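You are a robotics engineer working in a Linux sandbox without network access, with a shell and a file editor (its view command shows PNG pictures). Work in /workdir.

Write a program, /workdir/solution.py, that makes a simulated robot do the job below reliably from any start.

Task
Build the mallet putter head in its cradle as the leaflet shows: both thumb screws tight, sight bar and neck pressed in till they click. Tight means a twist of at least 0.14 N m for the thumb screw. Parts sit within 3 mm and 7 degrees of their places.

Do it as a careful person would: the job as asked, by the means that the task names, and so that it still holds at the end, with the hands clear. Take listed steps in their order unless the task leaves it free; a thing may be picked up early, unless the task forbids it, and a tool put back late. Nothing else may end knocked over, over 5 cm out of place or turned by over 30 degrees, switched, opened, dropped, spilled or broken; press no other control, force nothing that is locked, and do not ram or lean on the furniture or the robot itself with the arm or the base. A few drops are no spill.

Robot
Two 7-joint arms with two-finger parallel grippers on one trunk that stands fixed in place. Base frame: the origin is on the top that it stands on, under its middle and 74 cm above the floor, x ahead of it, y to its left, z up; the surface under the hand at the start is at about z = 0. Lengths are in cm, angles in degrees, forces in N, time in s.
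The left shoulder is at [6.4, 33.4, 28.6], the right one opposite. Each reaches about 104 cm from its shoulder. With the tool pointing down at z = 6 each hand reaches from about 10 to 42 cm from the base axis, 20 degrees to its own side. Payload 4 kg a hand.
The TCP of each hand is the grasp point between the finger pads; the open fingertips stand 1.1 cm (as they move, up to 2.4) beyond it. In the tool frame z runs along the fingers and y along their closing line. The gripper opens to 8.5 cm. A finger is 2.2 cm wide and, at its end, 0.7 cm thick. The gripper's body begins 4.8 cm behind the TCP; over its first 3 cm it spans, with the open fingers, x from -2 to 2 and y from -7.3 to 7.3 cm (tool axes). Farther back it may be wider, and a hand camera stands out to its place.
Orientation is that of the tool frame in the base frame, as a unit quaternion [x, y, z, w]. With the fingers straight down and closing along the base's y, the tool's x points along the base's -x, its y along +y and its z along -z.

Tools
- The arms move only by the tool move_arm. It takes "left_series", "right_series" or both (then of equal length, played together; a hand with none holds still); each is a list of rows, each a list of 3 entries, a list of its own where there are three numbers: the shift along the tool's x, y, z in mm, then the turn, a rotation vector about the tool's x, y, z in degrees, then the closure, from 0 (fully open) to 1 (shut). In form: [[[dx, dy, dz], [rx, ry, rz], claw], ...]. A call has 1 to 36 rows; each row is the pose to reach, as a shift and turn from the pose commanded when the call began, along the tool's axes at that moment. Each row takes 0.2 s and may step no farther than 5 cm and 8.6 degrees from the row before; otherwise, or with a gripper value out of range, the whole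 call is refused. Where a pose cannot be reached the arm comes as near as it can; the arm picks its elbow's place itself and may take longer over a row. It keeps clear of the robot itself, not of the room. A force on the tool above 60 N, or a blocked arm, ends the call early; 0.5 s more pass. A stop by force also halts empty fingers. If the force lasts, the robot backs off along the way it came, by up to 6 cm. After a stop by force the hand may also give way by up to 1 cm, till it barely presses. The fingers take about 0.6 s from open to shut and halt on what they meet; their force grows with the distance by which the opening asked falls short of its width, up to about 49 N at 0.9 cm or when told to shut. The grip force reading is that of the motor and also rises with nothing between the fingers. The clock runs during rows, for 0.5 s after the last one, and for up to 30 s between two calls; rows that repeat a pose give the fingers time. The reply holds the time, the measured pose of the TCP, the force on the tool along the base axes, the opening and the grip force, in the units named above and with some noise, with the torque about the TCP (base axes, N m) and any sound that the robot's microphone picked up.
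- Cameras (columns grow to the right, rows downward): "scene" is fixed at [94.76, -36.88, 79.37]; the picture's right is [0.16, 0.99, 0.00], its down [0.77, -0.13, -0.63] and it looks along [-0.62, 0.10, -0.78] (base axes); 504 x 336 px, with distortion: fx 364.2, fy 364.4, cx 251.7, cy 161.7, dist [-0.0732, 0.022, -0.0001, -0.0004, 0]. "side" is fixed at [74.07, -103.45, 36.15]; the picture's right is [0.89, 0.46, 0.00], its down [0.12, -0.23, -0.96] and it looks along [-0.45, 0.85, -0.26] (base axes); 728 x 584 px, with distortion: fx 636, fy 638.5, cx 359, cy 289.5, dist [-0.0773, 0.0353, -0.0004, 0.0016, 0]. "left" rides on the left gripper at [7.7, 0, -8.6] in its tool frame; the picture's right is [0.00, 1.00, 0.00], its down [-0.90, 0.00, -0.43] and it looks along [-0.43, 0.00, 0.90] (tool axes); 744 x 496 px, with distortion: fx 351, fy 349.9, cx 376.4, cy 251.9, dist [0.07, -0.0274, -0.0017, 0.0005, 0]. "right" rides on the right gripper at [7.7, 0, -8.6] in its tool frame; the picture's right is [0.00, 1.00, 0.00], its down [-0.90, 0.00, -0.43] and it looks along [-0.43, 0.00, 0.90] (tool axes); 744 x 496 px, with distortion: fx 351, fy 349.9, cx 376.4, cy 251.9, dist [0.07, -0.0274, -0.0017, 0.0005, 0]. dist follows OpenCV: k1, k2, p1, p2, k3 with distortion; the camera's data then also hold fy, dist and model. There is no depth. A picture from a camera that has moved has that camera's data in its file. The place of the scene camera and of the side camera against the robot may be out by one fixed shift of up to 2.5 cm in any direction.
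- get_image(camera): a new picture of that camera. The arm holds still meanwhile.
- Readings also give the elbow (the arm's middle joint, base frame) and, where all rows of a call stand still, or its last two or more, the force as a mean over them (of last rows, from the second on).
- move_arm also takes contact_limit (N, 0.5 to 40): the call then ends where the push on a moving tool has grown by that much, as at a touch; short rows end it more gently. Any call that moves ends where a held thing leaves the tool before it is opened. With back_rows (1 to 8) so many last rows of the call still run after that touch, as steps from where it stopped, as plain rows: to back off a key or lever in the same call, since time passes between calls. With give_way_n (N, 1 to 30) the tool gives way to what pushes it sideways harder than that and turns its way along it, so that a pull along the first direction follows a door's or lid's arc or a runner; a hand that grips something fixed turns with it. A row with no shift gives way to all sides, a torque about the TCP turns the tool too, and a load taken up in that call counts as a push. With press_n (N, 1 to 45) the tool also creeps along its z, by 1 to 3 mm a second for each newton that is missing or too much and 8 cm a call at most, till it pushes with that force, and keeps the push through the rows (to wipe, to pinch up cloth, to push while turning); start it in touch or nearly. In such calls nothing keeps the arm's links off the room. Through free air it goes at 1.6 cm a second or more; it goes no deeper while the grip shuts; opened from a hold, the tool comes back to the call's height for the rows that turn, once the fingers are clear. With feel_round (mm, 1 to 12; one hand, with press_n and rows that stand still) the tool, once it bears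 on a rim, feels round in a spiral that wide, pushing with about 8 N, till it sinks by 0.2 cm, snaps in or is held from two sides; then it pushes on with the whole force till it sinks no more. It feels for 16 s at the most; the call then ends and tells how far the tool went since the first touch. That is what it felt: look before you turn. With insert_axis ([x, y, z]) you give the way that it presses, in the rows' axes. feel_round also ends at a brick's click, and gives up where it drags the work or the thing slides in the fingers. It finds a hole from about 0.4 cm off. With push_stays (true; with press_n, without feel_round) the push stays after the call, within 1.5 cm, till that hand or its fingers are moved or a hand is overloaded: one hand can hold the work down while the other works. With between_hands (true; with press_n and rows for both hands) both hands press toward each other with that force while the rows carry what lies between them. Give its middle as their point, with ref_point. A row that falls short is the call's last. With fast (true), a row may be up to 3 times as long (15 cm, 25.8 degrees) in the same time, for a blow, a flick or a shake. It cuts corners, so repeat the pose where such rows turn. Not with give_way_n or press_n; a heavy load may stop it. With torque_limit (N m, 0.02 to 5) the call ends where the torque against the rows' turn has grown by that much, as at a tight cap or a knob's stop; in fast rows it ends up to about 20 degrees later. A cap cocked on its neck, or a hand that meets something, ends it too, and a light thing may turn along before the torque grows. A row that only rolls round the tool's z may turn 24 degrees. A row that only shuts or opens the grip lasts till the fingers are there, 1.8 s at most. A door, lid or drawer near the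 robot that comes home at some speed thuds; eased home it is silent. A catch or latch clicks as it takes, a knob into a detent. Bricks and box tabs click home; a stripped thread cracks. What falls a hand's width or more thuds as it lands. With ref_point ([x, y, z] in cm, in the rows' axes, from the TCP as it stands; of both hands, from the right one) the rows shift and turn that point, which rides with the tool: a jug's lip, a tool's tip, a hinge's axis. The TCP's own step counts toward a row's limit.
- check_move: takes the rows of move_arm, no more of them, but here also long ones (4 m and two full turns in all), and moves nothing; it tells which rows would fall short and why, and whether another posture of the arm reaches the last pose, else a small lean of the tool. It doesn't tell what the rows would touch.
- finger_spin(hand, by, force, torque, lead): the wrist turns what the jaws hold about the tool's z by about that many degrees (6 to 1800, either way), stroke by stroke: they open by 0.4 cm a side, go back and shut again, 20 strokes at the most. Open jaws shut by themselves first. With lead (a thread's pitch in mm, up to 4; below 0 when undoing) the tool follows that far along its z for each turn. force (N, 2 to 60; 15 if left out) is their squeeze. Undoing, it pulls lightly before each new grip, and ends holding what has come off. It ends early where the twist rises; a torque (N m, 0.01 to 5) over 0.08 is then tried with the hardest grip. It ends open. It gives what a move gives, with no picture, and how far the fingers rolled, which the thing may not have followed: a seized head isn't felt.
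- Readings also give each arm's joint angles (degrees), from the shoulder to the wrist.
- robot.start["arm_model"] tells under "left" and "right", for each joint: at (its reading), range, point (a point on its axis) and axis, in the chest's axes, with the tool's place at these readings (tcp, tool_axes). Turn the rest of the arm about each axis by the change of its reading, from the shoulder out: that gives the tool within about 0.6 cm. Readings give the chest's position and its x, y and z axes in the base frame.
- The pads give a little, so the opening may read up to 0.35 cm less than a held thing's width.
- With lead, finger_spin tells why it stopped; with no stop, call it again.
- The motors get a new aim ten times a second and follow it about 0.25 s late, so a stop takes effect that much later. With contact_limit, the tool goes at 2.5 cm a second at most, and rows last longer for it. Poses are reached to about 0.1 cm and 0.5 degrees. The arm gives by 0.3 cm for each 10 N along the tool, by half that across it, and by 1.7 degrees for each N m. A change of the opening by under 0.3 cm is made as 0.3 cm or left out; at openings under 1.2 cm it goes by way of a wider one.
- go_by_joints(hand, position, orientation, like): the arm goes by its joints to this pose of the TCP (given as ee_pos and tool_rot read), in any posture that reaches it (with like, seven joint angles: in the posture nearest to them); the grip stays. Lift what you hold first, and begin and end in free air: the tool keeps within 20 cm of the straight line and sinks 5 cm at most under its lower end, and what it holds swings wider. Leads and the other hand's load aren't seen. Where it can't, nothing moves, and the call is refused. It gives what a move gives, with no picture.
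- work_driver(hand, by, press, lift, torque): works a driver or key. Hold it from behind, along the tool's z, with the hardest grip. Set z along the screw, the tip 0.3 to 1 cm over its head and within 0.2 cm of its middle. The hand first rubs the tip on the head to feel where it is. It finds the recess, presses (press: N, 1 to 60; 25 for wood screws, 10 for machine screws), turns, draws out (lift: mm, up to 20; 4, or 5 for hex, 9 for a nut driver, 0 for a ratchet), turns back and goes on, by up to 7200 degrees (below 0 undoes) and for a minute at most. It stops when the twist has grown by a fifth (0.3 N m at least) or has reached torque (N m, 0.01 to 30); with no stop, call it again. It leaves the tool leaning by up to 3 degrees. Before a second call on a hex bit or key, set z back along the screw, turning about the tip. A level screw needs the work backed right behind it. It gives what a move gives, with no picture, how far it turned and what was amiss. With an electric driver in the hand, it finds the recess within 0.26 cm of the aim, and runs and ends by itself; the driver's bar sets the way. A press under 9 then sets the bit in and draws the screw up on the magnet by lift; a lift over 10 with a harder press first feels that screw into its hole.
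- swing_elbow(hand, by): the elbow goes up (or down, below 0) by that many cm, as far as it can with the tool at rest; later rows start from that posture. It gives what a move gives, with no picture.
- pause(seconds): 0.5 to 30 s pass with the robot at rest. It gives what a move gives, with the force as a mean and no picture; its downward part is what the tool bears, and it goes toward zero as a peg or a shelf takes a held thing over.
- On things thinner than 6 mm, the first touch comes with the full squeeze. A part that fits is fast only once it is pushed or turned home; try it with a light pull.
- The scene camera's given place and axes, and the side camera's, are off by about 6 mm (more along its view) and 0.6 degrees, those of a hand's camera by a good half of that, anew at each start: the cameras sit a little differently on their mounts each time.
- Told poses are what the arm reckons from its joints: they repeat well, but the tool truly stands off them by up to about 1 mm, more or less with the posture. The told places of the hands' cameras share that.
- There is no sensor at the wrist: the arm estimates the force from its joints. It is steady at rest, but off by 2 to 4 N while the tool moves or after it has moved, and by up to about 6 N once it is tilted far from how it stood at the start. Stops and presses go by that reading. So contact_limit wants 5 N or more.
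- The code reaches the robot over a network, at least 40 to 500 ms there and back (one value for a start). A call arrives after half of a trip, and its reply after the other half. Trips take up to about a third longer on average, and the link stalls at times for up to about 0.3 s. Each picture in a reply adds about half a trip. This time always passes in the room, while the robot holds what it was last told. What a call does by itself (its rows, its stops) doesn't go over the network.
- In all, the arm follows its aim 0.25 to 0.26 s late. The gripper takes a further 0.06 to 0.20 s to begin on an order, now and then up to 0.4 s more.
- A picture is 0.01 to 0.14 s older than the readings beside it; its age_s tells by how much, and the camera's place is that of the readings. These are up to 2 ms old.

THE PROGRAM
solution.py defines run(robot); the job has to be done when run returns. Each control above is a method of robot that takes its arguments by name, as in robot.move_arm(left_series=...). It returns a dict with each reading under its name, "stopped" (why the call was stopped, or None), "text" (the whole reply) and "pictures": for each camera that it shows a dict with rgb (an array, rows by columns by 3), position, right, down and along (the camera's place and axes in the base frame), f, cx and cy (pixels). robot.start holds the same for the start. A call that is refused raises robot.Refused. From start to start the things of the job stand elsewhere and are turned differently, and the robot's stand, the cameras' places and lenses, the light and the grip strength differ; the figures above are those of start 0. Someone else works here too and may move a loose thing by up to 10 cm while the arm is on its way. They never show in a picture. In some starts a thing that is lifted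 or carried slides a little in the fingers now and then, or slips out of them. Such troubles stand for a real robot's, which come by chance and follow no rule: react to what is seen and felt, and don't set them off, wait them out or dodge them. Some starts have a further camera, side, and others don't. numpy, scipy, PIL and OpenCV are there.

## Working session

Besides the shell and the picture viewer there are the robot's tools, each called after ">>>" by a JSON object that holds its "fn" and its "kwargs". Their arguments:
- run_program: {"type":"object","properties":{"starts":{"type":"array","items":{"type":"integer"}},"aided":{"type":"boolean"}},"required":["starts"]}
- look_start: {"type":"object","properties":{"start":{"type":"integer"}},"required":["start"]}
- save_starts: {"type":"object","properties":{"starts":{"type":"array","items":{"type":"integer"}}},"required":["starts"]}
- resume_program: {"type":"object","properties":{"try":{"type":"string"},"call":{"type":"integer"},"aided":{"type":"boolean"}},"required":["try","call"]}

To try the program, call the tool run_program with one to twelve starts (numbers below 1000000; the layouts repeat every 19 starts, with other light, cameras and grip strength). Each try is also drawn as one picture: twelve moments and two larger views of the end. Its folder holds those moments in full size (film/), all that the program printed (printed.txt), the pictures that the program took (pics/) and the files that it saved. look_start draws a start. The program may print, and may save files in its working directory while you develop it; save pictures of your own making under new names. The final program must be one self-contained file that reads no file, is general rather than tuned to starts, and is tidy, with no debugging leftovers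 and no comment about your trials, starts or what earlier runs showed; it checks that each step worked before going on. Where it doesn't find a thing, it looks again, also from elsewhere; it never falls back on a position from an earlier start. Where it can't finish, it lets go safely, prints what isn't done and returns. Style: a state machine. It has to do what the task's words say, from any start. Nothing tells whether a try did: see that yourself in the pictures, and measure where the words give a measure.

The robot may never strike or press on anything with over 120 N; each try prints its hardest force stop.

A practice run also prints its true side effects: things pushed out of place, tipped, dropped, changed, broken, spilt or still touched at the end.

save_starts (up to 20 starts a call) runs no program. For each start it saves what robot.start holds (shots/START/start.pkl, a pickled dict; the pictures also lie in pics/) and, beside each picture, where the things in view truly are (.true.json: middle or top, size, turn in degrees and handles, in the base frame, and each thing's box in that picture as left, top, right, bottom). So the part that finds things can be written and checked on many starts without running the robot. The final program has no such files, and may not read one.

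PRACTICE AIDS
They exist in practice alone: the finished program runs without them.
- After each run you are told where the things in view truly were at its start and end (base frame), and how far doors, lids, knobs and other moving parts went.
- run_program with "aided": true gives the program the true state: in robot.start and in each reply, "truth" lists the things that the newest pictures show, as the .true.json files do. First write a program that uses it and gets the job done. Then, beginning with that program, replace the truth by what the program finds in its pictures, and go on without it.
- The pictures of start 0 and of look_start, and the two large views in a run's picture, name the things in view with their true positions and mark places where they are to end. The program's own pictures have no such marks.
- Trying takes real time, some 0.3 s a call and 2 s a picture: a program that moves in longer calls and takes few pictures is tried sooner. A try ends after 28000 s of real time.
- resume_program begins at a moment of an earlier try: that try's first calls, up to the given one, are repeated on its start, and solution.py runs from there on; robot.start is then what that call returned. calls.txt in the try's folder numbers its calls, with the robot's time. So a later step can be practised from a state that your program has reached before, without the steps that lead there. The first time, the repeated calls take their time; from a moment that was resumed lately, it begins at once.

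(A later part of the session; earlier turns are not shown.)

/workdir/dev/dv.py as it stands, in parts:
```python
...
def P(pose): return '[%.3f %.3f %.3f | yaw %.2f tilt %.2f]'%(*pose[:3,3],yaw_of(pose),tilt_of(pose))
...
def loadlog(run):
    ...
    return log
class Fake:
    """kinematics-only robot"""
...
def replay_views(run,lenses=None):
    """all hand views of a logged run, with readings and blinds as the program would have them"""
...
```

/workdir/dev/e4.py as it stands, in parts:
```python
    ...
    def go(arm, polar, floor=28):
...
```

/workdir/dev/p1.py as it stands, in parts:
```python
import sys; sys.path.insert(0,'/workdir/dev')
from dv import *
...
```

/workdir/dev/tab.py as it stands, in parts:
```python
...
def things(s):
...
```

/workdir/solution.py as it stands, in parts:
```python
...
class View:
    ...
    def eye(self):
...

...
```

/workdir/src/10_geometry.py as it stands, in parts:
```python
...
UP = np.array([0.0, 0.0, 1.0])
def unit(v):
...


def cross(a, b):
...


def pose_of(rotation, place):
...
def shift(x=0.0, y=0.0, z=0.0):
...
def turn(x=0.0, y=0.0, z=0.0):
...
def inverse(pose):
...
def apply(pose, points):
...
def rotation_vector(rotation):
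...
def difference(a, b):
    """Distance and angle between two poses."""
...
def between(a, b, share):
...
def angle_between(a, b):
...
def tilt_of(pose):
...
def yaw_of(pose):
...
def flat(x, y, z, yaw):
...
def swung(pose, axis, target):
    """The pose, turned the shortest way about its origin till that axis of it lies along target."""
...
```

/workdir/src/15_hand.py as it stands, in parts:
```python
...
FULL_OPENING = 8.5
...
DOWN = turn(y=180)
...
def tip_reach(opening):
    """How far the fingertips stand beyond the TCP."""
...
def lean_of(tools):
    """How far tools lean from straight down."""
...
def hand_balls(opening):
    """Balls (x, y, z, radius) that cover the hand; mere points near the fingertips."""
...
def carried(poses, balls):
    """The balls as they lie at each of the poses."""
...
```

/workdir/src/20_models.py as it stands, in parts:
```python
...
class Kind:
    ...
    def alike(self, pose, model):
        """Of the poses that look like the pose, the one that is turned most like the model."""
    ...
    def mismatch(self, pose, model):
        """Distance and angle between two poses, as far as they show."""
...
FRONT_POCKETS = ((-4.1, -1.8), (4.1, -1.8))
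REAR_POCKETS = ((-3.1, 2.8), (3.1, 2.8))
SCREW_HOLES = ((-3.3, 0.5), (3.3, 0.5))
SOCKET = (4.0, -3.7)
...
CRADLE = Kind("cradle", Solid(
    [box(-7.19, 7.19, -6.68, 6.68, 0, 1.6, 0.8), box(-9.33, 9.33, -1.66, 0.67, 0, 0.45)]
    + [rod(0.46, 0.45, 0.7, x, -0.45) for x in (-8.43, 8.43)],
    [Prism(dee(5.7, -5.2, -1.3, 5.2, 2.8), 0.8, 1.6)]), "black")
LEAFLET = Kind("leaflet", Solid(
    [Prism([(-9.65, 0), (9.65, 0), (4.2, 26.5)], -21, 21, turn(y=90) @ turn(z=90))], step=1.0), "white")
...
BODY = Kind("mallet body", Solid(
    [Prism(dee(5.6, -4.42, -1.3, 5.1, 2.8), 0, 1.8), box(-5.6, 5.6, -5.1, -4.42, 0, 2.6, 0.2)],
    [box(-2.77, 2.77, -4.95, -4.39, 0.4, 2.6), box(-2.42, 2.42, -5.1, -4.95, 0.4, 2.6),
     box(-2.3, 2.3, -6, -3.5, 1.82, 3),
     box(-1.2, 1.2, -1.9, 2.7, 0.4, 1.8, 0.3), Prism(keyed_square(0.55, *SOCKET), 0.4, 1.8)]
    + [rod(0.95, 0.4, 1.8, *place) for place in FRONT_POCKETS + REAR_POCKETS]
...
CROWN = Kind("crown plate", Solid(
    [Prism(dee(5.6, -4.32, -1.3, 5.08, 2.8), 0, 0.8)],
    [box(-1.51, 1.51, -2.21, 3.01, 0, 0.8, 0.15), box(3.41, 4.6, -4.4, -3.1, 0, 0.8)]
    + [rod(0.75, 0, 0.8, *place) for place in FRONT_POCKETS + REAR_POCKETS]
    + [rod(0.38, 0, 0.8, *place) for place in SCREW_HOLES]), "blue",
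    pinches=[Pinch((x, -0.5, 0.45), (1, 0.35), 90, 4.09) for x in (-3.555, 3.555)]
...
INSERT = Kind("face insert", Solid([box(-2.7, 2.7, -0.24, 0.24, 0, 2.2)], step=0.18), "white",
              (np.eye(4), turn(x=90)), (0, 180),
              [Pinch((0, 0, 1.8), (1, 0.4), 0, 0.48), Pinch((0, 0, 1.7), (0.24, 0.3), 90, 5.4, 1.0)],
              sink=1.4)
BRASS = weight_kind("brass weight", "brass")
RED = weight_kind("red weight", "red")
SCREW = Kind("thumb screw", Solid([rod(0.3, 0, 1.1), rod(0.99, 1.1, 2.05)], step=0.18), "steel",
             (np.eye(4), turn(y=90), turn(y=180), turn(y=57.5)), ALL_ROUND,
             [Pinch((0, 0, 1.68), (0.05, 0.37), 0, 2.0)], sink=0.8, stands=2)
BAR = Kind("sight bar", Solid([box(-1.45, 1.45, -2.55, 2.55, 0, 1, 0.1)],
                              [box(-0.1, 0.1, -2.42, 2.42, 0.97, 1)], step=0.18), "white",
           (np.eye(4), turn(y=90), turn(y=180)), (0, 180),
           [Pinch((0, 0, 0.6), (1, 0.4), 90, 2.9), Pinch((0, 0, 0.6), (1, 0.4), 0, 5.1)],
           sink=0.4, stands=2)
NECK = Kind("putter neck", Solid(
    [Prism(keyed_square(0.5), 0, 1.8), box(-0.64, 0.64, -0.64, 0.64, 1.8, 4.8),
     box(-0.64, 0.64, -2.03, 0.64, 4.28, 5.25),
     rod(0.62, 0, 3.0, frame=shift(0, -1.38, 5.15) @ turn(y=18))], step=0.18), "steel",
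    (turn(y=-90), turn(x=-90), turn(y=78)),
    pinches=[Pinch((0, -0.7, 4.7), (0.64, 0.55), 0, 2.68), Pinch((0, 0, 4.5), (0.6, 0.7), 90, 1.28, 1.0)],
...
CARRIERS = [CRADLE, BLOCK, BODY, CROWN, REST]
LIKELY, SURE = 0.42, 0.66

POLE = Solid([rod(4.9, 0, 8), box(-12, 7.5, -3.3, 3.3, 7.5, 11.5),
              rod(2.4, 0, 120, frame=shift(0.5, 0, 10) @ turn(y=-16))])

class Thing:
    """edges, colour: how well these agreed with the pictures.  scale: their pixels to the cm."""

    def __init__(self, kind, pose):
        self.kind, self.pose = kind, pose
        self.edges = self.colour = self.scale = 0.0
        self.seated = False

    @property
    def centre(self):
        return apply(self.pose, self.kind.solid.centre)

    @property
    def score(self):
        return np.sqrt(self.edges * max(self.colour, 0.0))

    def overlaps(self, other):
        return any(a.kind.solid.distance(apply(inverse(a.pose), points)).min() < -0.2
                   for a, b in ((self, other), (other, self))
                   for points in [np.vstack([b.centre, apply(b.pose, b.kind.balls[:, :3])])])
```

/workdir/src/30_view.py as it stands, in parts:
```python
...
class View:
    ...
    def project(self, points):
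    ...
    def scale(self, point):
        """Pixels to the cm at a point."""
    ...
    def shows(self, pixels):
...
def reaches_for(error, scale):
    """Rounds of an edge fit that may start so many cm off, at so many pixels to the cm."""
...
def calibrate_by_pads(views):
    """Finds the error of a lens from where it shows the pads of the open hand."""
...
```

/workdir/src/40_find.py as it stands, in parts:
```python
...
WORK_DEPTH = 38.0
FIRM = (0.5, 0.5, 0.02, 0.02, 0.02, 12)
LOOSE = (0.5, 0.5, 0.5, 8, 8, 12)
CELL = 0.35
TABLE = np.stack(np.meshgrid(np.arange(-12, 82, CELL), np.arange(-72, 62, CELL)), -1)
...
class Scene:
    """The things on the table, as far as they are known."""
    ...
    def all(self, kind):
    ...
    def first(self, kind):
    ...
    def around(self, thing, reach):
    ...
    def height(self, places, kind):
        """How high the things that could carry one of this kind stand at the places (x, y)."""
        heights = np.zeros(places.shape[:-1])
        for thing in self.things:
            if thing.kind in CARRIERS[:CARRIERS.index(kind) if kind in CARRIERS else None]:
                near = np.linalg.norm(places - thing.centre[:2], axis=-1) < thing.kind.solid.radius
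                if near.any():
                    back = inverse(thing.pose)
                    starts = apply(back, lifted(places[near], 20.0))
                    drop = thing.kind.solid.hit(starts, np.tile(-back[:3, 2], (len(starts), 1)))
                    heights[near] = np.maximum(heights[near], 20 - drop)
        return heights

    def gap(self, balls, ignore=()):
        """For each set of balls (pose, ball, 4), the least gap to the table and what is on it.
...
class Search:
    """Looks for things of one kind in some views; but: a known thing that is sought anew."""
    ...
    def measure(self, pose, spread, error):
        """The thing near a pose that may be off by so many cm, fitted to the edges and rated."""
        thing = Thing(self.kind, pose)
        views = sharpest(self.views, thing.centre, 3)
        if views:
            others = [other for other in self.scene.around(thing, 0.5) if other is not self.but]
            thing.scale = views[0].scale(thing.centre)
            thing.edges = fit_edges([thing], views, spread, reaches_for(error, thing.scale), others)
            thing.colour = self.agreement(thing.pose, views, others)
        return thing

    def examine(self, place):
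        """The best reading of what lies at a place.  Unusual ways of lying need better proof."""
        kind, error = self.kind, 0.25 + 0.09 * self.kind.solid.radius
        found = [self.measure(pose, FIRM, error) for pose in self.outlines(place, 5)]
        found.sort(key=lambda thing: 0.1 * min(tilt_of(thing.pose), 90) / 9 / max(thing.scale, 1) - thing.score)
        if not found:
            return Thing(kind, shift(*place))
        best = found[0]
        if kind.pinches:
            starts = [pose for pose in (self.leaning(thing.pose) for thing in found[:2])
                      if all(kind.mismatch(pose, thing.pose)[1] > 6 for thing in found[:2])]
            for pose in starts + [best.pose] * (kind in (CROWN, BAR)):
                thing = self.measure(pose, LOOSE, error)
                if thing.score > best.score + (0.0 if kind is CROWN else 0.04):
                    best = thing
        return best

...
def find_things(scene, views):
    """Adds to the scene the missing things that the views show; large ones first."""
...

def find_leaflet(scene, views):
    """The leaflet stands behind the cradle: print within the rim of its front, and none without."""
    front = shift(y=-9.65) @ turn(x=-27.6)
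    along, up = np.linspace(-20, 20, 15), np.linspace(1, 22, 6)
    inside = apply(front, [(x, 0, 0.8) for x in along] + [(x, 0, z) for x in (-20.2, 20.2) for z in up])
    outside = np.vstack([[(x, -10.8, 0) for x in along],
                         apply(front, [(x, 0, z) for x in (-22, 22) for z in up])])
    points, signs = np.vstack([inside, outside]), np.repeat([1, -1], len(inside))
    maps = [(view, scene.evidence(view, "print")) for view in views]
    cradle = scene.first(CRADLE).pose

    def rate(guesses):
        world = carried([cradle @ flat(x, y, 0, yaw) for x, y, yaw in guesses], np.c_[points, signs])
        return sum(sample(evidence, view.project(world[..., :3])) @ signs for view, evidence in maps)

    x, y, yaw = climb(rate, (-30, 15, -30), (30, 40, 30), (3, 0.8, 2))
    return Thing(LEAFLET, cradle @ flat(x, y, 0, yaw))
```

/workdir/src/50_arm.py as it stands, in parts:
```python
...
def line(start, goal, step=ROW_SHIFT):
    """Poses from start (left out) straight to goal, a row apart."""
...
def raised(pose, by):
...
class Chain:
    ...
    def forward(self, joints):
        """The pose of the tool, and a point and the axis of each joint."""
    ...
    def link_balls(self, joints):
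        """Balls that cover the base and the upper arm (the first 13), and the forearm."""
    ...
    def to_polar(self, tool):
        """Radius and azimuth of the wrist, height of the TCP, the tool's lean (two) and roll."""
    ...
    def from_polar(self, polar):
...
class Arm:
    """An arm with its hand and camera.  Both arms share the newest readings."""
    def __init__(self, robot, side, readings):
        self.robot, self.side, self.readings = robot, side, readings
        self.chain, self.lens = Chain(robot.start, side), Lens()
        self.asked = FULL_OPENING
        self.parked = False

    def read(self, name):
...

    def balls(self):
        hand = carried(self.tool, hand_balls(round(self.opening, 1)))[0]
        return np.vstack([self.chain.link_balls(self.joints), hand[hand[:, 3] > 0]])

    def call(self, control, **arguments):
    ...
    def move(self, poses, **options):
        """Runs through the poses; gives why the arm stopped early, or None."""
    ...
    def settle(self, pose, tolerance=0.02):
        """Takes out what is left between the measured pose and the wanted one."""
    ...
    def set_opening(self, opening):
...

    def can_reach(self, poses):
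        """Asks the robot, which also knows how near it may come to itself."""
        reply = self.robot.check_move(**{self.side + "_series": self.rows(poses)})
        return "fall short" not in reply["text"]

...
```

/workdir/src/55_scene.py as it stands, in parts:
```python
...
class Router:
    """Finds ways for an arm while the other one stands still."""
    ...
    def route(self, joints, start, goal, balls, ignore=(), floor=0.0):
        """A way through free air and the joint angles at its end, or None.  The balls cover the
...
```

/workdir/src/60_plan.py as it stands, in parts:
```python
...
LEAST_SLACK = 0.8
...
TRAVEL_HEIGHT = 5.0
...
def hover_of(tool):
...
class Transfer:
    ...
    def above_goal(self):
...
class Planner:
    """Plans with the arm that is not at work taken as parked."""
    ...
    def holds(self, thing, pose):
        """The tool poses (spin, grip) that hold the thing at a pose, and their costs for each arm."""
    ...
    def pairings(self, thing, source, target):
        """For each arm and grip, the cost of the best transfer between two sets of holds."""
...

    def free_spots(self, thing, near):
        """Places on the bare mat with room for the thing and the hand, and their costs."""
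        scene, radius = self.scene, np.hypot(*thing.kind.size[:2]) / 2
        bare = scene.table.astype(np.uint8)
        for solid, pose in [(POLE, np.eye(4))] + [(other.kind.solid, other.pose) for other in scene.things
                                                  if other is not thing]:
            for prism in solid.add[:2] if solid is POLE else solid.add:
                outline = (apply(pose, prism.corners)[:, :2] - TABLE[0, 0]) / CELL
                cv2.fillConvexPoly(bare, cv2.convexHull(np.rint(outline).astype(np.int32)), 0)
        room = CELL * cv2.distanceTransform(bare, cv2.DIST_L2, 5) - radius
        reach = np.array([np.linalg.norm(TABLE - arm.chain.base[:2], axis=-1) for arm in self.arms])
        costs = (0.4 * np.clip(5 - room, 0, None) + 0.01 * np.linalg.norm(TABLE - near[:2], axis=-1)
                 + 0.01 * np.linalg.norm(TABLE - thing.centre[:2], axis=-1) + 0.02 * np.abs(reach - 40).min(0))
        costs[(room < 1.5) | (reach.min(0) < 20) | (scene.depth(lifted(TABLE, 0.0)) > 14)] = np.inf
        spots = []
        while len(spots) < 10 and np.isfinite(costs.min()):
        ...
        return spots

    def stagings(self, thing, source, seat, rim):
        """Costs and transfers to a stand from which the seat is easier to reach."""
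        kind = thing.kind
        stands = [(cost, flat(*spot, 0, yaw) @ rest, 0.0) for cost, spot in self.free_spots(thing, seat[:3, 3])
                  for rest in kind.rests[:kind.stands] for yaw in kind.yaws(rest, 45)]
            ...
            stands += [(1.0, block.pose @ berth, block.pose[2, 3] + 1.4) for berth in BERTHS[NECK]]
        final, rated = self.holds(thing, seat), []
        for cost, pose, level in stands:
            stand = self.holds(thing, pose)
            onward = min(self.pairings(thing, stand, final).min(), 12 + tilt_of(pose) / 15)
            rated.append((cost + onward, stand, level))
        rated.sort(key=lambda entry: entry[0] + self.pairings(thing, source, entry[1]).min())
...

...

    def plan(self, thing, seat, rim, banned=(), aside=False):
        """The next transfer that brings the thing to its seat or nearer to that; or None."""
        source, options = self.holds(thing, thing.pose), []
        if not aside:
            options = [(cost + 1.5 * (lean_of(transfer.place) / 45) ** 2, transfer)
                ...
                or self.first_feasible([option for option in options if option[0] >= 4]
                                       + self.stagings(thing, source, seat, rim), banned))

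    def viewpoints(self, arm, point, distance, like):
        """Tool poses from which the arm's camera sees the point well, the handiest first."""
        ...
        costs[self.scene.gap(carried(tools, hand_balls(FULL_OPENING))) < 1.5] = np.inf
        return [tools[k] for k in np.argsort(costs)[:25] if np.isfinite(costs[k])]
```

```bash
cd /workdir && python3 - <<'E'
p='/workdir/src/40_find.py'; s=open(p).read()
s=s.replace("            if thing.kind in CARRIERS[:CARRIERS.index(kind) if kind in CARRIERS else None]:","            if thing.kind in CARRIERS[:CARRIERS.index(kind) if kind in CARRIERS else None] and not thing.held:")
s=s.replace('''        thing = Thing(self.kind, pose)
        views = sharpest''','''        thing = Thing(self.kind, pose)
        thing.spread = spread
        views = sharpest''')
s=s.replace('''def find_leaflet(''','''def review_things(scene, view, point):
    """Measures anew the loose things round a point, and forgets those that are not there."""
    for thing in sorted(scene.things, key=lambda thing: -thing.kind.solid.radius):
        shown = view.shows(view.project(apply(thing.pose, thing.kind.balls[:, :3]))).mean()
        if (thing.seated or thing.held or thing.kind is LEAFLET or shown < 0.6
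                or np.linalg.norm(thing.centre - point) > 15 + thing.kind.solid.radius):
            continue
        search = Search(scene, thing.kind, [view], thing)
        fresh = search.measure(thing.pose, thing.spread, 0.4)
        if fresh.score < SURE or fresh.scale > 1.25 * thing.scale:
            fresh = max(fresh, search.examine(thing.centre[:2]), key=lambda reading: reading.merit)
        if fresh.score < LIKELY:
            scene.things.remove(thing)
        elif fresh.scale > 0.8 * thing.scale or np.linalg.norm(fresh.centre - thing.centre) > 0.5:
            thing.adopt(fresh)


def find_leaflet(''')
s=s.replace("found.sort(key=lambda thing: 0.1 * min(tilt_of(thing.pose), 90) / 9 / max(thing.scale, 1) - thing.score)","found.sort(key=lambda thing: -thing.merit)")
s=s.replace('''        """The best reading of what lies at a place.  Unusual ways of lying need better proof."""''','''        """The best reading of what lies at a place."""''')
s=s.replace('''FIRM = (0.5, 0.5, 0.02, 0.02, 0.02, 12)
LOOSE = (0.5, 0.5, 0.5, 8, 8, 12)
''','')
open(p,'w').write(s)
p='/workdir/src/20_models.py'; s=open(p).read()
s=s.replace("LIKELY, SURE = 0.42, 0.66\n","""LIKELY, SURE = 0.42, 0.66
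FIRM = (0.5, 0.5, 0.02, 0.02, 0.02, 12)
LOOSE = (0.5, 0.5, 0.5, 8, 8, 12)
""")
s=s.replace('''    """edges, colour: how well these agreed with the pictures.  scale: their pixels to the cm."""
''','''    """edges, colour: how well these agreed with the pictures.  scale: their pixels to the cm.
    spread: how freely it was fitted, FIRM where it lies flat on something and LOOSE otherwise."""
''')
s=s.replace('''        self.seated = False
''','''        self.spread = FIRM
        self.seated = self.held = False

    def adopt(self, reading):
        self.pose, self.spread = reading.pose, reading.spread
        self.edges, self.colour, self.scale = reading.edges, reading.colour, reading.scale
''')
s=s.replace('''    def overlaps(self, other):''','''    @property
    def merit(self):
        """The score, less a doubt about unusual ways of lying that are seen from afar."""
        usual = angle_between(self.pose[2, :3], self.kind.rests[0][2, :3]) < 35
        return self.score - (0.0 if usual else 0.6 / max(self.scale, 1))

    def overlaps(self, other, margin=-0.2):''')
s=s.replace("points)).min() < -0.2","points)).min() < margin")
open(p,'w').write(s)
p='/workdir/src/50_arm.py'; s=open(p).read()
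s=s.replace('''        self.parked = False
''','''        self.parked, self.parking, self.parked_balls = False, None, None
        self.open_views = []
''')
s=s.replace('''    def balls(self):
        hand = carried(self.tool, hand_balls(round(self.opening, 1)))[0]
        return np.vstack([self.chain.link_balls(self.joints), hand[hand[:, 3] > 0]])
''','''    def balls(self, joints=None):
        """Balls that cover the arm and its hand, as it stands or at other joint angles."""
        joints = self.joints if joints is None else joints
        hand = carried(self.chain.forward(joints)[0], hand_balls(FULL_OPENING))[0]
        return np.vstack([self.chain.link_balls(joints), hand[hand[:, 3] > 0]])
''')
s=s.replace('''    def can_reach(self''','''    def raise_elbow(self):
        """Swings the elbow back over the line from the shoulder to the wrist, if it has strayed."""
        points = self.chain.forward(self.joints)[1] - self.chain.shoulder
        if abs(points[3] @ unit(cross(UP, points[5]))) > 9:
            self.call("swing_elbow", hand=self.side, by=30)

    def can_reach(self''')
open(p,'w').write(s)
E
cat > src/70_job.py <<'E'


# ------------------------------------------------------------------------------------------------
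# The job
# ------------------------------------------------------------------------------------------------

class Step:
    """A step of the leaflet.  place: the part's seat on its base.  rim: the height, on the base,
    from which the part is guided.  proud: how far above its seat the fingers leave it."""

    def __init__(self, name, kind, base, place, rim, proud=0.0):
        self.name, self.kind, self.base, self.place, self.rim, self.proud = name, kind, base, place, rim, proud
        self.tries = 0


def leaflet_steps():
    sides = ("left", "right")
    return ([Step("mallet body into the cradle", BODY, CRADLE, (0, 0, 0.8), 1.6),
             Step("face insert into its slot", INSERT, BODY, (0, -4.67, 0.4), 2.6)]
            + [Step(f"{kind.name} into the {side} {row} pocket", kind, BODY, (*place, 0.4), 1.8)
               for kind, row, places in ((BRASS, "front", FRONT_POCKETS), (RED, "rear", REAR_POCKETS))
               for side, place in zip(sides, places)]
            + [Step("crown plate on to the body", CROWN, BODY, (0, 0, 1.8), 2.6)]
            + [Step(f"{side} thumb screw in and tight", SCREW, BODY, (*place, 1.5), 2.6, 0.3)
               for side, place in zip(sides, SCREW_HOLES)]
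            + [Step("sight bar pressed in", BAR, CROWN, (0, 0.4, 0), 0.8, 0.4),
               Step("neck pressed in", NECK, BODY, (*SOCKET, 0.8), 2.6)])


class Job:
    """The state machine.  Each state is a method that gives the next state, or None at the end."""

    SURVEY_HEIGHT = 31.0
    NEAR, WIDE, FAR = 20.0, 25.0, 38.0
    MOST_TRIES = 14

    def __init__(self, robot):
        self.readings = dict(robot.start)
        self.arms = [Arm(robot, side, self.readings) for side in ("left", "right")]
        self.scene, self.steps = Scene(), leaflet_steps()
        self.arm = self.part = self.transfer = self.view = None
        self.held = self.last_seen = None
        self.banned, self.aside = [], False

    def run(self):
        state = self.survey
        while state:
            state = state()

    # -- helpers ---------------------------------------------------------------------------------

    @property
    def step(self):
        return self.steps[0]

    def other(self, arm):
        return self.arms[arm is self.arms[0]]

    def seat(self, proud=0.0):
        return self.scene.first(self.step.base).pose @ shift(*self.step.place) @ shift(z=proud)

    def rim(self):
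        return self.scene.first(self.step.base).pose[2, 3] + self.step.rim

    def assembly(self):
        return [thing for thing in self.scene.things if thing.seated]

    def look(self, arm):
        view = arm.look(self.other(arm))
        if arm.opening > FULL_OPENING - 0.05 and len(arm.open_views) < 6:
            arm.open_views.append(view)
            calibrate_by_pads(arm.open_views)
        return view

    def travel(self, arm, goal, balls=None, ignore=(), floor=TRAVEL_HEIGHT):
        """Goes through free air to the goal; tells whether it got there."""
        balls = hand_balls(round(max(arm.opening, arm.asked), 1)) if balls is None else balls
        router = Router(self.scene, arm, self.other(arm).balls())
        way = router.route(arm.joints, arm.tool, goal, balls, ignore, floor)
        if way is None:
            return False
        arm.parked = False
        if arm.move(way[0]):
            return False
        distance, angle = difference(arm.tool, goal)
        return distance < 1.0 and angle < 3

    def choose_parking(self, arm):
        """A pose out of the other arm's way that the room allows."""
        outward = 1 if arm.side == "left" else -1
        for azimuth in (35, 15, 0, -12, -25):
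            pose = arm.chain.from_polar((28, outward * azimuth, self.SURVEY_HEIGHT, 0, 0, 0))
            way = Router(self.scene, arm, self.other(arm).balls()).route(
                arm.joints, arm.tool, pose, hand_balls(FULL_OPENING))
            if way and self.scene.gap(carried(pose, hand_balls(FULL_OPENING)))[0] > 1:
                arm.parking, arm.parked_balls = pose, arm.balls(way[1])
                return
        arm.parking, arm.parked_balls = arm.tool, arm.balls()

    def park(self, arm):
        if not arm.parked:
            self.travel(arm, arm.parking, floor=12)
            arm.raise_elbow()
            arm.parked, arm.parked_balls = True, arm.balls()

    def look_at(self, point, distance, arm=None, like=None):
        """Takes a picture of the point with that arm, or with the one that does it more easily."""
        planner = Planner(self.scene, self.arms)
        choices = [(cost + 0.5 * each.parked + 3 * (arm not in (None, each)), each, tool) for each in self.arms
                   for cost, tool in planner.viewpoints(each, point, distance, each.tool if like is None else like)]
        for _, arm, tool in sorted(choices, key=lambda choice: choice[0]):
            if planner.router(arm).route(arm.joints, arm.tool, tool, hand_balls(FULL_OPENING), (), TRAVEL_HEIGHT):
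                self.park(self.other(arm))
                arm.asked = FULL_OPENING
                if self.travel(arm, tool):
                    arm.raise_elbow()
                    self.arm, self.view = arm, self.look(arm)
                    return self.view
        return None

    def take_in(self, view, point):
        """Brings the scene round a point up to date."""
        review_things(self.scene, view, point)
        find_things(self.scene, [view])

    def anchor(self, view):
        """Measures the cradle with all that is in it, as this hand sees it from here."""
        group = self.assembly()
        others = [thing for thing in self.scene.around(group[0], 0.0) if not thing.seated]
        return fit_edges(group, [view], (0.3, 0.3, 0.15, 0.05, 0.05, 1.0),
                         reaches_for(0.3, view.scale(group[0].centre)), others)

    def widest_opening(self, tool, width):
        """How far the jaws can open round a part at this pose, and on the way to and from it."""
        poses = [tool] + line(tool, hover_of(tool), 1.0)
        for slack in (2.0, 1.6, 1.3, 1.0):
            if self.scene.gap(carried(poses, hand_balls(round(width + slack, 1)))).min() > 0.08:
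                return width + slack
        return width + LEAST_SLACK

    def back_off(self):
        self.arm.move(line(self.arm.tool, hover_of(self.arm.tool), 1.5))

    def setback(self, why):
        """Counts a failed try, and starts on the part afresh."""
        print(f"{self.step.name}: {why}")
        self.step.tries += 1
        return self.locate if self.step.tries < self.MOST_TRIES else self.give_up

    # -- states ----------------------------------------------------------------------------------

    def survey(self):
        """Looks over the table with both hands, and calibrates their cameras."""
        for arm in self.arms:
            arm.open_views.append(arm.view(arm.robot.start["pictures"][arm.side], self.other(arm)))
        views = [arm.open_views[0] for arm in self.arms]
        for arm in self.arms:
            arm.move([raised(arm.tool, max(self.SURVEY_HEIGHT - arm.tool[2, 3], 0.1))])
        for azimuth in (25, 45, 0):
            for arm, inward in zip(self.arms, (-1, 1)):
                pose = arm.chain.from_polar((31, inward * azimuth, self.SURVEY_HEIGHT, 0, 0, 0))
                self.travel(arm, pose, floor=self.SURVEY_HEIGHT - 3)
                views.append(self.look(arm))
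            find_things(self.scene, views)
            if self.scene.first(CRADLE):
                self.scene.first(CRADLE).seated = True
                for arm in self.arms:
                    self.choose_parking(arm)
                return self.choose
        return self.give_up

    def choose(self):
        """Takes the next part that the leaflet asks for, or first what lies in its way."""
        if not self.steps:
            return self.finish
        loose = [thing for thing in self.scene.things if thing.kind.pinches and not thing.seated]
        parts = [thing for thing in loose if thing.kind is self.step.kind]
        if not parts:
            return self.search
        self.part, self.aside = max(parts, key=lambda thing: (thing is self.part, thing.score)), False
        ghosts = [Thing(self.step.kind, self.seat(lift)) for lift in (0.2, 1.5, 3.0)]
        for thing in loose:
            if thing is not self.part and any(thing.overlaps(ghost, 0.35) for ghost in ghosts):
                self.part, self.aside = thing, True
        return self.locate

    def search(self):
        """Looks for a missing part: where it was last seen, then all over the table."""
        cradle = self.scene.first(CRADLE)
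        spots = [apply(cradle.pose, (x, y, 0)) for x in (0, 22, -22, 42, -42) for y in (3, -20)]
        start = cradle.centre if self.last_seen is None else self.last_seen
        spots.sort(key=lambda spot: np.linalg.norm(spot - start))
        sights = [(start, self.WIDE + 3)] + [(spot, self.FAR) for spot in spots]
        for point, distance in sights + [(spot, self.WIDE) for spot in spots]:
            view = self.look_at(point, distance)
            if view:
                self.take_in(view, point)
                if any(not thing.seated for thing in self.scene.all(self.step.kind)):
                    return self.choose
        return self.give_up

    def locate(self):
        """Has a close look at the part and at what lies round it."""
        if self.part not in self.scene.things:
            return self.choose
        self.last_seen = self.part.centre
        draft = self.draft()
        distance = self.WIDE if self.part.kind in CARRIERS else self.NEAR
        view = self.look_at(self.last_seen, distance, draft and draft.arm, draft and draft.pick)
        if view is None:
            return self.setback("no place from which to see the part")
        self.take_in(view, self.last_seen)
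        if self.part not in self.scene.things:
            self.setback(f"the {self.part.kind.name} is not where it was seen")
            return self.choose if self.step.tries < self.MOST_TRIES else self.give_up
        return self.plan

    def draft(self, ignore=()):
        planner = Planner(self.scene, self.arms, ignore)
        seat = None if self.aside else self.seat(self.step.proud)
        return planner.plan(self.part, seat, self.rim(), self.banned)

    def plan(self):
        """Finds a grip and a way for the part; if its neighbours allow none, one of them goes first."""
        self.transfer = self.draft()
        if self.transfer:
            return self.approach
        for neighbour in sorted(self.scene.around(self.part, 6.0), key=lambda thing: thing.kind.solid.radius):
            if neighbour.kind.pinches and not neighbour.seated and self.draft([neighbour]):
                self.part, self.aside = neighbour, True
                return self.setback(f"the {neighbour.kind.name} is in the way")
        self.banned = []
        return self.setback(f"no grip found for the {self.part.kind.name}")

    def approach(self):
        """Goes to just over the part, and measures it once more from there."""
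        transfer, part, arm = self.transfer, self.part, self.transfer.arm
        self.park(self.other(arm))
        self.arm, arm.asked = arm, self.widest_opening(transfer.pick, transfer.grip.width)
        if not self.travel(arm, hover_of(transfer.pick)):
            self.banned.append((arm, transfer.pick))
            return self.setback("the hand did not get to the part")
        view = self.look(arm)
        views = [view] + [self.view] * (part.spread is LOOSE)
        fresh = Search(self.scene, part.kind, views, part).measure(part.pose, part.spread, 0.3)
        distance, angle = part.kind.mismatch(fresh.pose, part.pose)
        if fresh.score < LIKELY or distance > 0.5 or angle > 12:
            return self.setback(f"the {part.kind.name} does not lie as it did")
        transfer.pick = part.kind.alike(fresh.pose, part.pose) @ inverse(part.pose) @ transfer.pick
        part.adopt(fresh)
        return self.pick

    def pick(self):
        """Lowers the open jaws round the part, shuts them and lifts it."""
        transfer, arm = self.transfer, self.arm
        hover = hover_of(transfer.pick)
        near = between(transfer.pick, hover, 0.35)
        arm.move([near])
        arm.move(line(near, transfer.pick, 0.4), contact_limit=10)
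        if difference(arm.tool, transfer.pick)[0] > 0.25:
            self.banned.append((arm, transfer.pick))
            self.back_off()
            return self.setback("the fingers met something on their way down")
        arm.settle(transfer.pick, 0.03)
        opening = arm.asked
        arm.set_opening(0.0)
        if not self.holding():
            arm.set_opening(opening)
            self.back_off()
            return self.setback(f"the jaws shut at {arm.opening:.2f} cm, not on the {self.part.kind.name}")
        self.held, self.part.held = inverse(transfer.grip.pose), True
        arm.move(line(arm.tool, raised(arm.tool, 3.0), 0.75))
        return self.carry

    def holding(self):
        width = self.transfer.grip.width
        return max(width - 0.5, 0.1) < self.arm.opening < width + 0.3

    def lost(self):
        """The part has left the fingers: it is sought where it fell."""
        self.part.held, self.last_seen = False, self.arm.tool[:3, 3] * (1, 1, 0)
        self.scene.things.remove(self.part)
        self.arm.set_opening(self.transfer.grip.width + 1.5)
        self.back_off()
        view = self.look_at(self.last_seen, self.WIDE + 3)
        if view:
            self.take_in(view, self.last_seen)
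        return self.setback(f"the {self.part.kind.name} slipped out of the fingers")

    def carry(self):
        transfer = self.transfer
        arrived = self.holding() and self.travel(self.arm, transfer.above_goal(), transfer.balls(), [self.part])
        if not self.holding():
            return self.lost
        if not arrived:
            print(f"{self.step.name}: no way with the {self.part.kind.name}; it goes back")
            self.step.tries += 1
            self.banned.append((self.arm, transfer.pick))
            return self.put_back
        return self.align

    def put_back(self):
        transfer = self.transfer
        transfer.place, transfer.to_seat, transfer.goal = transfer.pick, False, transfer.pick @ self.held
        transfer.rim = apply(transfer.goal, self.part.kind.solid.corners)[:, 2].min()
        if self.travel(self.arm, transfer.above_goal(), transfer.balls(), [self.part]):
            return self.set_down
        return self.give_up if self.holding() else self.lost

    def align(self):
        """Measures, in one picture, how the part sits in the fingers and where it is to go."""
        transfer, part = self.transfer, self.part
        view = self.look(self.arm)
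        part.pose = view.tool @ self.held
        score = fit_edges([part], [view], (0.3, 0.03, 0.04, 1.0, 3.0, 1.0),
                          reaches_for(0.25, view.scale(part.centre)), axes=view.tool[:3, :3])
        self.held = inverse(view.tool) @ part.pose
        if transfer.to_seat:
            self.anchor(view)
            transfer.goal = part.kind.alike(self.seat(self.step.proud), transfer.goal)
            transfer.rim = self.rim()
        if part.kind.round:
            transfer.goal = part.kind.alike(transfer.goal, part.pose)
        transfer.place = transfer.goal @ inverse(self.held)
        return self.set_down

    def set_down(self):
        """Lowers the part to its goal, feeling for the way in if it lands on the rim."""
        transfer, arm, part = self.transfer, self.arm, self.part
        depth = transfer.rim - apply(transfer.goal, part.kind.solid.corners)[:, 2].min()
        above = raised(transfer.place, depth + 0.35)
        arm.move(line(arm.tool, above, 1.0))
        arm.settle(above)
        arm.move(line(above, raised(transfer.place, -0.05), 0.2), contact_limit=8)
        if depth > 0.3 and arm.tool[2, 3] - transfer.place[2, 3] > 0.2:
            down = (-arm.tool[2, :3]).tolist()
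            arm.move([arm.tool] * 3, press_n=40 if part.kind is NECK else 12, feel_round=3, insert_axis=down)
        if not self.holding():
            return self.lost
        part.pose, part.spread, part.held = arm.tool @ self.held, FIRM, False
        if transfer.to_seat and part.kind is SCREW and lean_of(arm.tool) < 5:
            self.tighten()
        arm.set_opening(self.widest_opening(arm.tool, transfer.grip.width))
        self.back_off()
        part.pose = transfer.goal
        if not transfer.to_seat:
            self.banned = []
            part.scale = 0.0
            self.step.tries += 1
            return self.choose if self.step.tries < self.MOST_TRIES else self.give_up
        return self.fasten

    def tighten(self):
        reply = self.arm.call("finger_spin", hand=self.arm.side, by=1800, force=20, torque=0.2, lead=1)
        self.part.tight = True
        return reply

    def fasten(self):
        arm, part = self.arm, self.part
        if part.kind is SCREW and not getattr(part, "tight", False):
            tool = self.upright(self.seat(0.3) @ shift(z=1.3 + tip_reach(2.0)))
            arm.asked = 3.6
            self.travel(arm, hover_of(tool), floor=0)
            self.look(arm)
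            arm.move(line(arm.tool, tool, 1.0))
            arm.settle(tool)
            self.tighten()
            self.back_off()
        if part.kind is BAR:
            arm.set_opening(0.0)
            tool = swung(pose_of(arm.tool[:3, :3], apply(self.seat(0.4), (0, 0, 1.2 + tip_reach(0.0)))), 2, -UP)
            arm.move(line(arm.tool, tool, 1.5))
            arm.move([arm.tool] * 12, press_n=45)
            self.back_off()
        return self.check

    def upright(self, pose):
        tools = np.array([pose @ turn(z=yaw) @ DOWN for yaw in range(0, 360, 15)])
        return min(tools, key=lambda tool: abs(self.arm.chain.to_polar(tool)[5]))

    def check(self):
        """Looks whether the part sits in its seat."""
        part = self.part
        part.pose = self.seat()
        view = self.look_at(self.scene.first(CRADLE).centre, self.WIDE - 2, self.arm)
        if view is None:
            return self.give_up
        self.anchor(view)
        seat = part.pose = self.seat()
        part.edges = fit_edges([part], [view], (0.1, 0.1, 0.1, 1, 1, 2), reaches_for(0.2, view.scale(part.centre)),
                               self.assembly())
        part.pose = part.kind.alike(part.pose, seat)
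        if part.kind in CARRIERS:
            part.pose = flat(*part.pose[:2, 3], seat[2, 3], yaw_of(part.pose))
        else:
            part.pose = seat
        part.seated = True
        print("done:", self.steps.pop(0).name)
        self.banned, self.last_seen = [], None
        return self.choose

    def finish(self):
        for arm in self.arms:
            self.park(arm)
        print("The putter head is built.")

    def give_up(self):
        print("Not done: " + "; ".join(step.name for step in self.steps) + ".")


def run(robot):
    Job(robot).run()
E
python3 - <<'E'
p='/workdir/src/60_plan.py'; s=open(p).read()
s=s.replace("        return [tools[k] for k in np.argsort(costs)[:25] if np.isfinite(costs[k])]","        return [(costs[k], tools[k]) for k in np.argsort(costs)[:25] if np.isfinite(costs[k])]")
s=s.replace('''    def plan(self, thing, seat, rim, banned=(), aside=False):
        """The next transfer that brings the thing to its seat or nearer to that; or None."""
        source, options = self.holds(thing, thing.pose), []
        if not aside:''','''    def plan(self, thing, seat, rim, banned=()):
        """The next transfer that brings the thing to its seat or nearer to that, or with no seat
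        out of the way; or None."""
        source, options = self.holds(thing, thing.pose), []
        if seat is not None:''')
s=s.replace('''self.free_spots(thing, seat[:3, 3])''','''self.free_spots(thing)''').replace("def free_spots(self, thing, near):","def free_spots(self, thing):")
s=s.replace("0.01 * np.linalg.norm(TABLE - near[:2], axis=-1)","0.01 * np.linalg.norm(TABLE - scene.first(CRADLE).centre[:2], axis=-1)")
s=s.replace("def stagings(self, thing, source, seat, rim):","def stagings(self, thing, source, seat):").replace("self.stagings(thing, source, seat, rim)","self.stagings(thing, source, seat)")
s=s.replace('''        final, rated = self.holds(thing, seat), []''','''        final, rated = None if seat is None else self.holds(thing, seat), []''')
s=s.replace('''            onward = min(self.pairings(thing, stand, final).min(), 12 + tilt_of(pose) / 15)
''','''            onward = angle_between(pose[2, :3], kind.rests[0][2, :3]) / 15
            if final:
                onward = min(self.pairings(thing, stand, final).min(), 12 + onward)
''')
open(p,'w').write(s)
E
cat > dev/hook.py <<'E'


# ---- dev hook: logs every call ----
import pickle as _pk, time as _tm, traceback as _tb, os as _os
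_T = []
def _P(p): return '[%.2f %.2f %.2f|y%.1f t%.1f]' % (*p[:3, 3], yaw_of(p), tilt_of(p))
def _D(a, b):
    d = inverse(a) @ b; return '(%+.2f %+.2f %+.2f|%+.1f %+.1f %+.1f)' % (*d[:3, 3], *rotation_vector(d[:3, :3]))
def _note(*a): _T.append(' '.join(str(x) for x in a))
class Spy:
    def __init__(s, robot):
        s._r = robot; s.start = robot.start; s.Refused = robot.Refused; s.log = []; s.t0 = _tm.time(); s.wall = 0.
    def __getattr__(s, name):
        def f(**kw):
            t = _tm.time(); r = getattr(s._r, name)(**kw); s.wall += _tm.time() - t
            e = dict(r)
            if e.get('pictures'): e['pictures'] = {k: {**p, 'rgb': p.get('png') or cv2.imencode('.png', np.asarray(p['rgb']))[1].tobytes()} for k, p in e['pictures'].items()}
            s.log.append((name, kw, e)); h = 'left' if 'left_series' in kw or 'left' in (kw.get('hand'), kw.get('camera')) else 'right'
            extra = [l for l in r.get('text', '').split('\n') if l and not l.startswith(('left', 'right', 'time', 'chest'))]
            opts = {k: v for k, v in kw.items() if 'series' not in k and k != 'insert_axis'}
            if name == 'get_image': _note('   #%d pic' % len(s.log))
            elif name != 'check_move' and (opts or extra or r.get('stopped')):
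                _note('   #%d' % len(s.log), name, opts, 'z%.2f' % r[h + '_ee_pos'][2], 'F', r[h + '_force'], 'o', r[h + '_opening'], 'STOP' if r.get('stopped') else '', ' '.join(extra)[:420])
            return r
        return f
    def dump(s):
        st = dict(s.start); st['pictures'] = {k: {**p, 'rgb': cv2.imencode('.png', np.asarray(p['rgb']))[1].tobytes()} for k, p in st['pictures'].items()}
        if not _os.environ.get('REPLAY'): _pk.dump([('start', {}, st)] + s.log, open('log.pk', 'wb')); open('trace.txt', 'w').write('\n'.join(_T) + '\n')
        print('calls', len(s.log), 'real %.0f s, of which robot %.0f s' % (_tm.time() - s.t0, s.wall))
_fit = fit_edges; _FITS = []
def fit_edges(things, views, spread, reaches, others=(), axes=np.eye(3), lens=None):
    before = things[0].pose if things else None
    r = _fit(things, views, spread, reaches, others, axes, lens)
    import sys; who = sys._getframe(1).f_code.co_name
    if things and (who != 'measure' or sys._getframe(2).f_code.co_name == 'approach'):
        A = pose_of(axes, things[0].centre) @ shift(0, 0, 0); B = before @ inverse(things[0].pose) @ A
        _note('   fit', who, things[0].kind.name, '%.2f' % r, _D(B, A))
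        if _os.environ.get('REPLAY'): _FITS.append((who, views[0], [(t.kind, t.pose.copy()) for t in things]))
    return r
def _jobrun(job):
    state = job.survey; _print = print
    globals()['print'] = lambda *a: (_note('>>', *a), str(a[0]).startswith('done') or _print(*a))
    try:
        while state:
            name = state.__name__; t = _tm.time(); _note(name.upper(), 't=%.0f' % job.readings['time']); state = state()
            if name == 'survey' or name == 'locate':
                for th in job.scene.things if name == 'survey' else [job.part]: _note('   ', th.kind.name, _P(th.pose), '%.2f/%.2f s%.0f' % (th.edges, th.colour, th.scale), 'LOOSE' if th.spread is LOOSE else '')
            if name == 'plan' and job.transfer:
                tr = job.transfer; _note('    %s w%.1f seat=%s cost %.1f pick' % (tr.arm.side, tr.grip.width, tr.to_seat, tr.cost), tr.arm.chain.to_polar(tr.pick).round(), 'place', tr.arm.chain.to_polar(tr.place).round(), _P(tr.goal))
            if name == 'align': _note('    place z %.2f' % job.transfer.place[2, 3], 'held', _D(np.eye(4), job.held @ job.transfer.grip.pose))
            if _STOP and _STOP(job, name): break
    finally: globals()['print'] = _print
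_STOP = None
Job.run = _jobrun
_run = run
def run(robot):
    spy = Spy(robot)
    try: _run(spy)
    except Exception: print(_tb.format_exc()[-900:])
    finally: spy.dump()
E
cat > dev/p2.py <<'E'
"""planner test: scene from a survey log, Fake arms, no vision"""
import sys; sys.path.insert(0,'/workdir/dev')
from dv import *
import dv
def test(run):
    log=loadlog(run); vs=replay_views(run)
    for side in('left','right'): calibrate_by_pads([v for v in vs[:4] if v.side==side])
    f=Fake(log[0][2]); job=Job(f); job.look=lambda arm:True
    sc=job.scene
    for arm in job.arms: arm.move([raised(arm.tool,max(31-arm.tool[2,3],.1))])
    for arm,i in zip(job.arms,(-1,1)): assert job.travel(arm,arm.chain.from_polar((31,i*25,31,0,0,0)),floor=28)
    find_things(sc,vs[:4]); sc.first(CRADLE).seated=True
    for arm in job.arms: job.choose_parking(arm)
    out=['park %s'%[round(a.chain.to_polar(a.parking)[1]) for a in job.arms]]; t0=time.time()
    n=0
    while job.steps and n<40:
        n+=1
        if job.choose()==job.search: out.append('(no %s)'%job.steps.pop(0).kind.name); continue
        d=job.draft(); job.look_at(job.part.centre,20,d and d.arm,d and d.pick) or out.append('NOLOOK')
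        t=time.time(); st=job.plan()
        if st!=job.approach:
            if job.aside: st=job.plan()
            if st!=job.approach: out.append('FAIL '+job.part.kind.name+P(job.part.pose)); job.steps.pop(0); continue
        tr=job.transfer; arm=job.arm=tr.arm; job.park(job.other(arm)); arm.asked=job.widest_opening(tr.pick,tr.grip.width)
        ok=job.travel(arm,hover_of(tr.pick)); arm.move([tr.pick]); arm.move([raised(tr.pick,3)]); arm.asked=tr.grip.width
        ok2=job.travel(arm,tr.above_goal(),tr.balls(),[job.part]); arm.move([tr.place]); arm.move([hover_of(tr.place)])
        job.part.pose=job.seat() if tr.to_seat else tr.goal
        out.append('%s%s:%s%s %d/%d c%.1f%s%s'%('*' if job.aside else '',job.part.kind.name.split()[-1][:5] if 'weight' not in job.part.kind.name else job.part.kind.name[:3],arm.side[0].upper(),'' if tr.to_seat else '>(%.0f,%.0f,t%.0f)'%(*tr.goal[:2,3],tilt_of(tr.goal)),lean_of(tr.pick),lean_of(tr.place),tr.cost,' %.0fs'%(time.time()-t) if time.time()-t>4 else '','' if ok and ok2 else ' NOTRAVEL'))
        if tr.to_seat: job.part.seated=True; job.steps.pop(0); job.look_at(sc.first(CRADLE).centre,23,arm) or out.append('NOCHECK')
    print(run,'sim %.0f cpu %.0f'%(f.r['time'],time.time()-t0),' | '.join(out),flush=True)
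for r in sys.argv[1:]: test(r if '_' in r else f'008_start{r}')
E
export OMP_NUM_THREADS=1 OPENBLAS_NUM_THREADS=1; (timeout 500 python3 dev/p2.py 19 20 21 22 23 > tmp/o1 2>&1 & timeout 500 python3 dev/p2.py 24 26 27 30 31 > tmp/o2 2>&1; wait); cat tmp/o1 tmp/o2
```

```text
008_start19 sim 451 cpu 66 park [-25, -35] | *bra:L>(32,-6,t0) 0/0 c0.4 | body:L 0/0 c0.9 | inser:R 0/0 c0.9 | bra:L 0/0 c0.6 | bra:L 0/0 c0.3 | red:R>(43,-48,t90) 4/14 c19.0 | red:R>(43,-48,t0) 44/45 c5.0 | red:R 0/0 c0.0 | red:R 0/0 c0.4 | plate:L 7/0 c0.7 | screw:L 42/15 c2.4 | screw:R>(43,-48,t0) 60/30 c5.1 | screw:R 0/0 c0.0 | bar:R 0/0 c0.7 | neck:L>(23,-14,t90) 15/14 c6.8 | neck:L>(23,-14,t90) 0/0 c5.5 | neck:L>(23,-14,t90) 0/0 c5.5 | neck:L>(23,-14,t90) 0/0 c5.5 | neck:L>(23,-14,t90) 0/0 c5.5 | neck:L>(23,-14,t90) 0/0 c5.5 | neck:L>(23,-14,t90) 0/0 c5.5 | neck:L>(23,-14,t90) 0/0 c5.5 | neck:L>(23,-14,t90) 0/0 c5.5 | neck:L>(23,-14,t90) 0/0 c5.5 | neck:L>(23,-14,t90) 0/0 c5.5 | neck:L>(23,-14,t90) 0/0 c5.5 | neck:L>(23,-14,t90) 0/0 c5.5 | neck:L>(23,-14,t90) 0/0 c5.5 | neck:L>(23,-14,t90) 0/0 c5.5 | neck:L>(23,-14,t90) 0/0 c5.5 | neck:L>(23,-14,t90) 0/0 c5.5 | neck:L>(23,-14,t90) 0/0 c5.5 | neck:L>(23,-14,t90) 0/0 c5.5 | neck:L>(23,-14,t90) 0/0 c5.5 | neck:L>(23,-14,t90) 0/0 c5.5 | neck:L>(23,-14,t90) 0/0 c5.5 | neck:L>(23,-14,t90) 0/0 c5.5 | neck:L>(23,-14,t90) 0/0 c5.5 | neck:L>(23,-14,t90) 0/0 c5.5 | neck:L>(23,-14,t90) 0/0 c5.5
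crown plate on to the body: no grip found for the crown plate
sight bar pressed in: no grip found for the crown plate
sight bar pressed in: no grip found for the crown plate
008_start20 sim 415 cpu 48 park [35, -35] | *bra:R>(12,-8,t0) 44/45 c4.7 | *red:L>(39,-15,t0) 0/0 c0.6 | body:L 0/0 c0.5 | inser:L 0/0 c0.4 | bra:L 0/0 c0.0 | bra:L 0/0 c1.0 | red:L 0/0 c0.0 | red:L 0/0 c0.0 | FAIL crown plate[37.491 39.190 -0.366 | yaw -127.31 tilt 0.91] | screw:L 0/0 c0.0 | screw:R 0/0 c0.0 | FAIL crown plate[37.491 39.190 -0.366 | yaw -127.31 tilt 0.91] | neck:L>(5,-13,t90) 0/0 c6.7 | neck:L>(5,-13,t90) 0/0 c6.5 | neck:L>(5,-13,t90) 0/0 c6.5 | neck:L>(5,-13,t90) 0/0 c6.5 | neck:L>(5,-13,t90) 0/0 c6.5 | neck:L>(5,-13,t90) 0/0 c6.5 | neck:L>(5,-13,t90) 0/0 c6.5 | neck:L>(5,-13,t90) 0/0 c6.5 | neck:L>(5,-13,t90) 0/0 c6.5 | neck:L>(5,-13,t90) 0/0 c6.5 | neck:L>(5,-13,t90) 0/0 c6.5 | neck:L>(5,-13,t90) 0/0 c6.5 | neck:L>(5,-13,t90) 0/0 c6.5 | neck:L>(5,-13,t90) 0/0 c6.5 | neck:L>(5,-13,t90) 0/0 c6.5 | neck:L>(5,-13,t90) 0/0 c6.5 | neck:L>(5,-13,t90) 0/0 c6.5 | neck:L>(5,-13,t90) 0/0 c6.5 | neck:L>(5,-13,t90) 0/0 c6.5 | neck:L>(5,-13,t90) 0/0 c6.5 | neck:L>(5,-13,t90) 0/0 c6.5 | neck:L>(5,-13,t90) 0/0 c6.5 | neck:L>(5,-13,t90) 0/0 c6.5 | neck:L>(5,-13,t90) 0/0 c6.5 | neck:L>(5,-13,t90) 0/0 c6.5 | neck:L>(5,-13,t90) 0/0 c6.5 | neck:L>(5,-13,t90) 0/0 c6.5 | neck:L>(5,-13,t90) 0/0 c6.5
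neck pressed in: no grip found for the putter neck
008_start21 sim 193 cpu 12 park [35, -35] | *bar:L>(32,-2,t0) 0/0 c0.5 | body:L 0/0 c0.5 | inser:R 15/14 c2.4 | bra:R 29/30 c3.0 | bra:L 0/0 c0.0 | red:L 0/0 c0.0 | red:R 0/0 c0.3 | plate:L 6/0 c0.8 | screw:L 0/0 c0.0 | screw:L 15/14 c1.0 | bar:L 0/0 c0.8 | FAIL putter neck[40.265 -25.407 0.627 | yaw -153.08 tilt 90.00]
crown plate on to the body: no grip found for the crown plate
sight bar pressed in: no grip found for the crown plate
sight bar pressed in: no grip found for the crown plate
008_start22 sim 226 cpu 22 park [35, -35] | *bra:L>(35,5,t0) 0/0 c0.4 | body:L 0/0 c0.9 | inser:R 0/0 c0.4 | bra:R 0/0 c0.0 | bra:R 0/0 c0.2 | red:L 14/14 c1.9 NOTRAVEL | red:L 0/0 c0.0 | FAIL crown plate[39.162 38.139 -0.298 | yaw 0.15 tilt 0.45] | screw:L 0/0 c0.0 | screw:L>(17,-6,t0) 11/45 c3.0 | screw:L 0/0 c0.0 | FAIL crown plate[39.162 38.139 -0.298 | yaw 0.15 tilt 0.45] | neck:R>(36,-42,t0) 30/60 c7.2 | neck:R 0/0 c0.4
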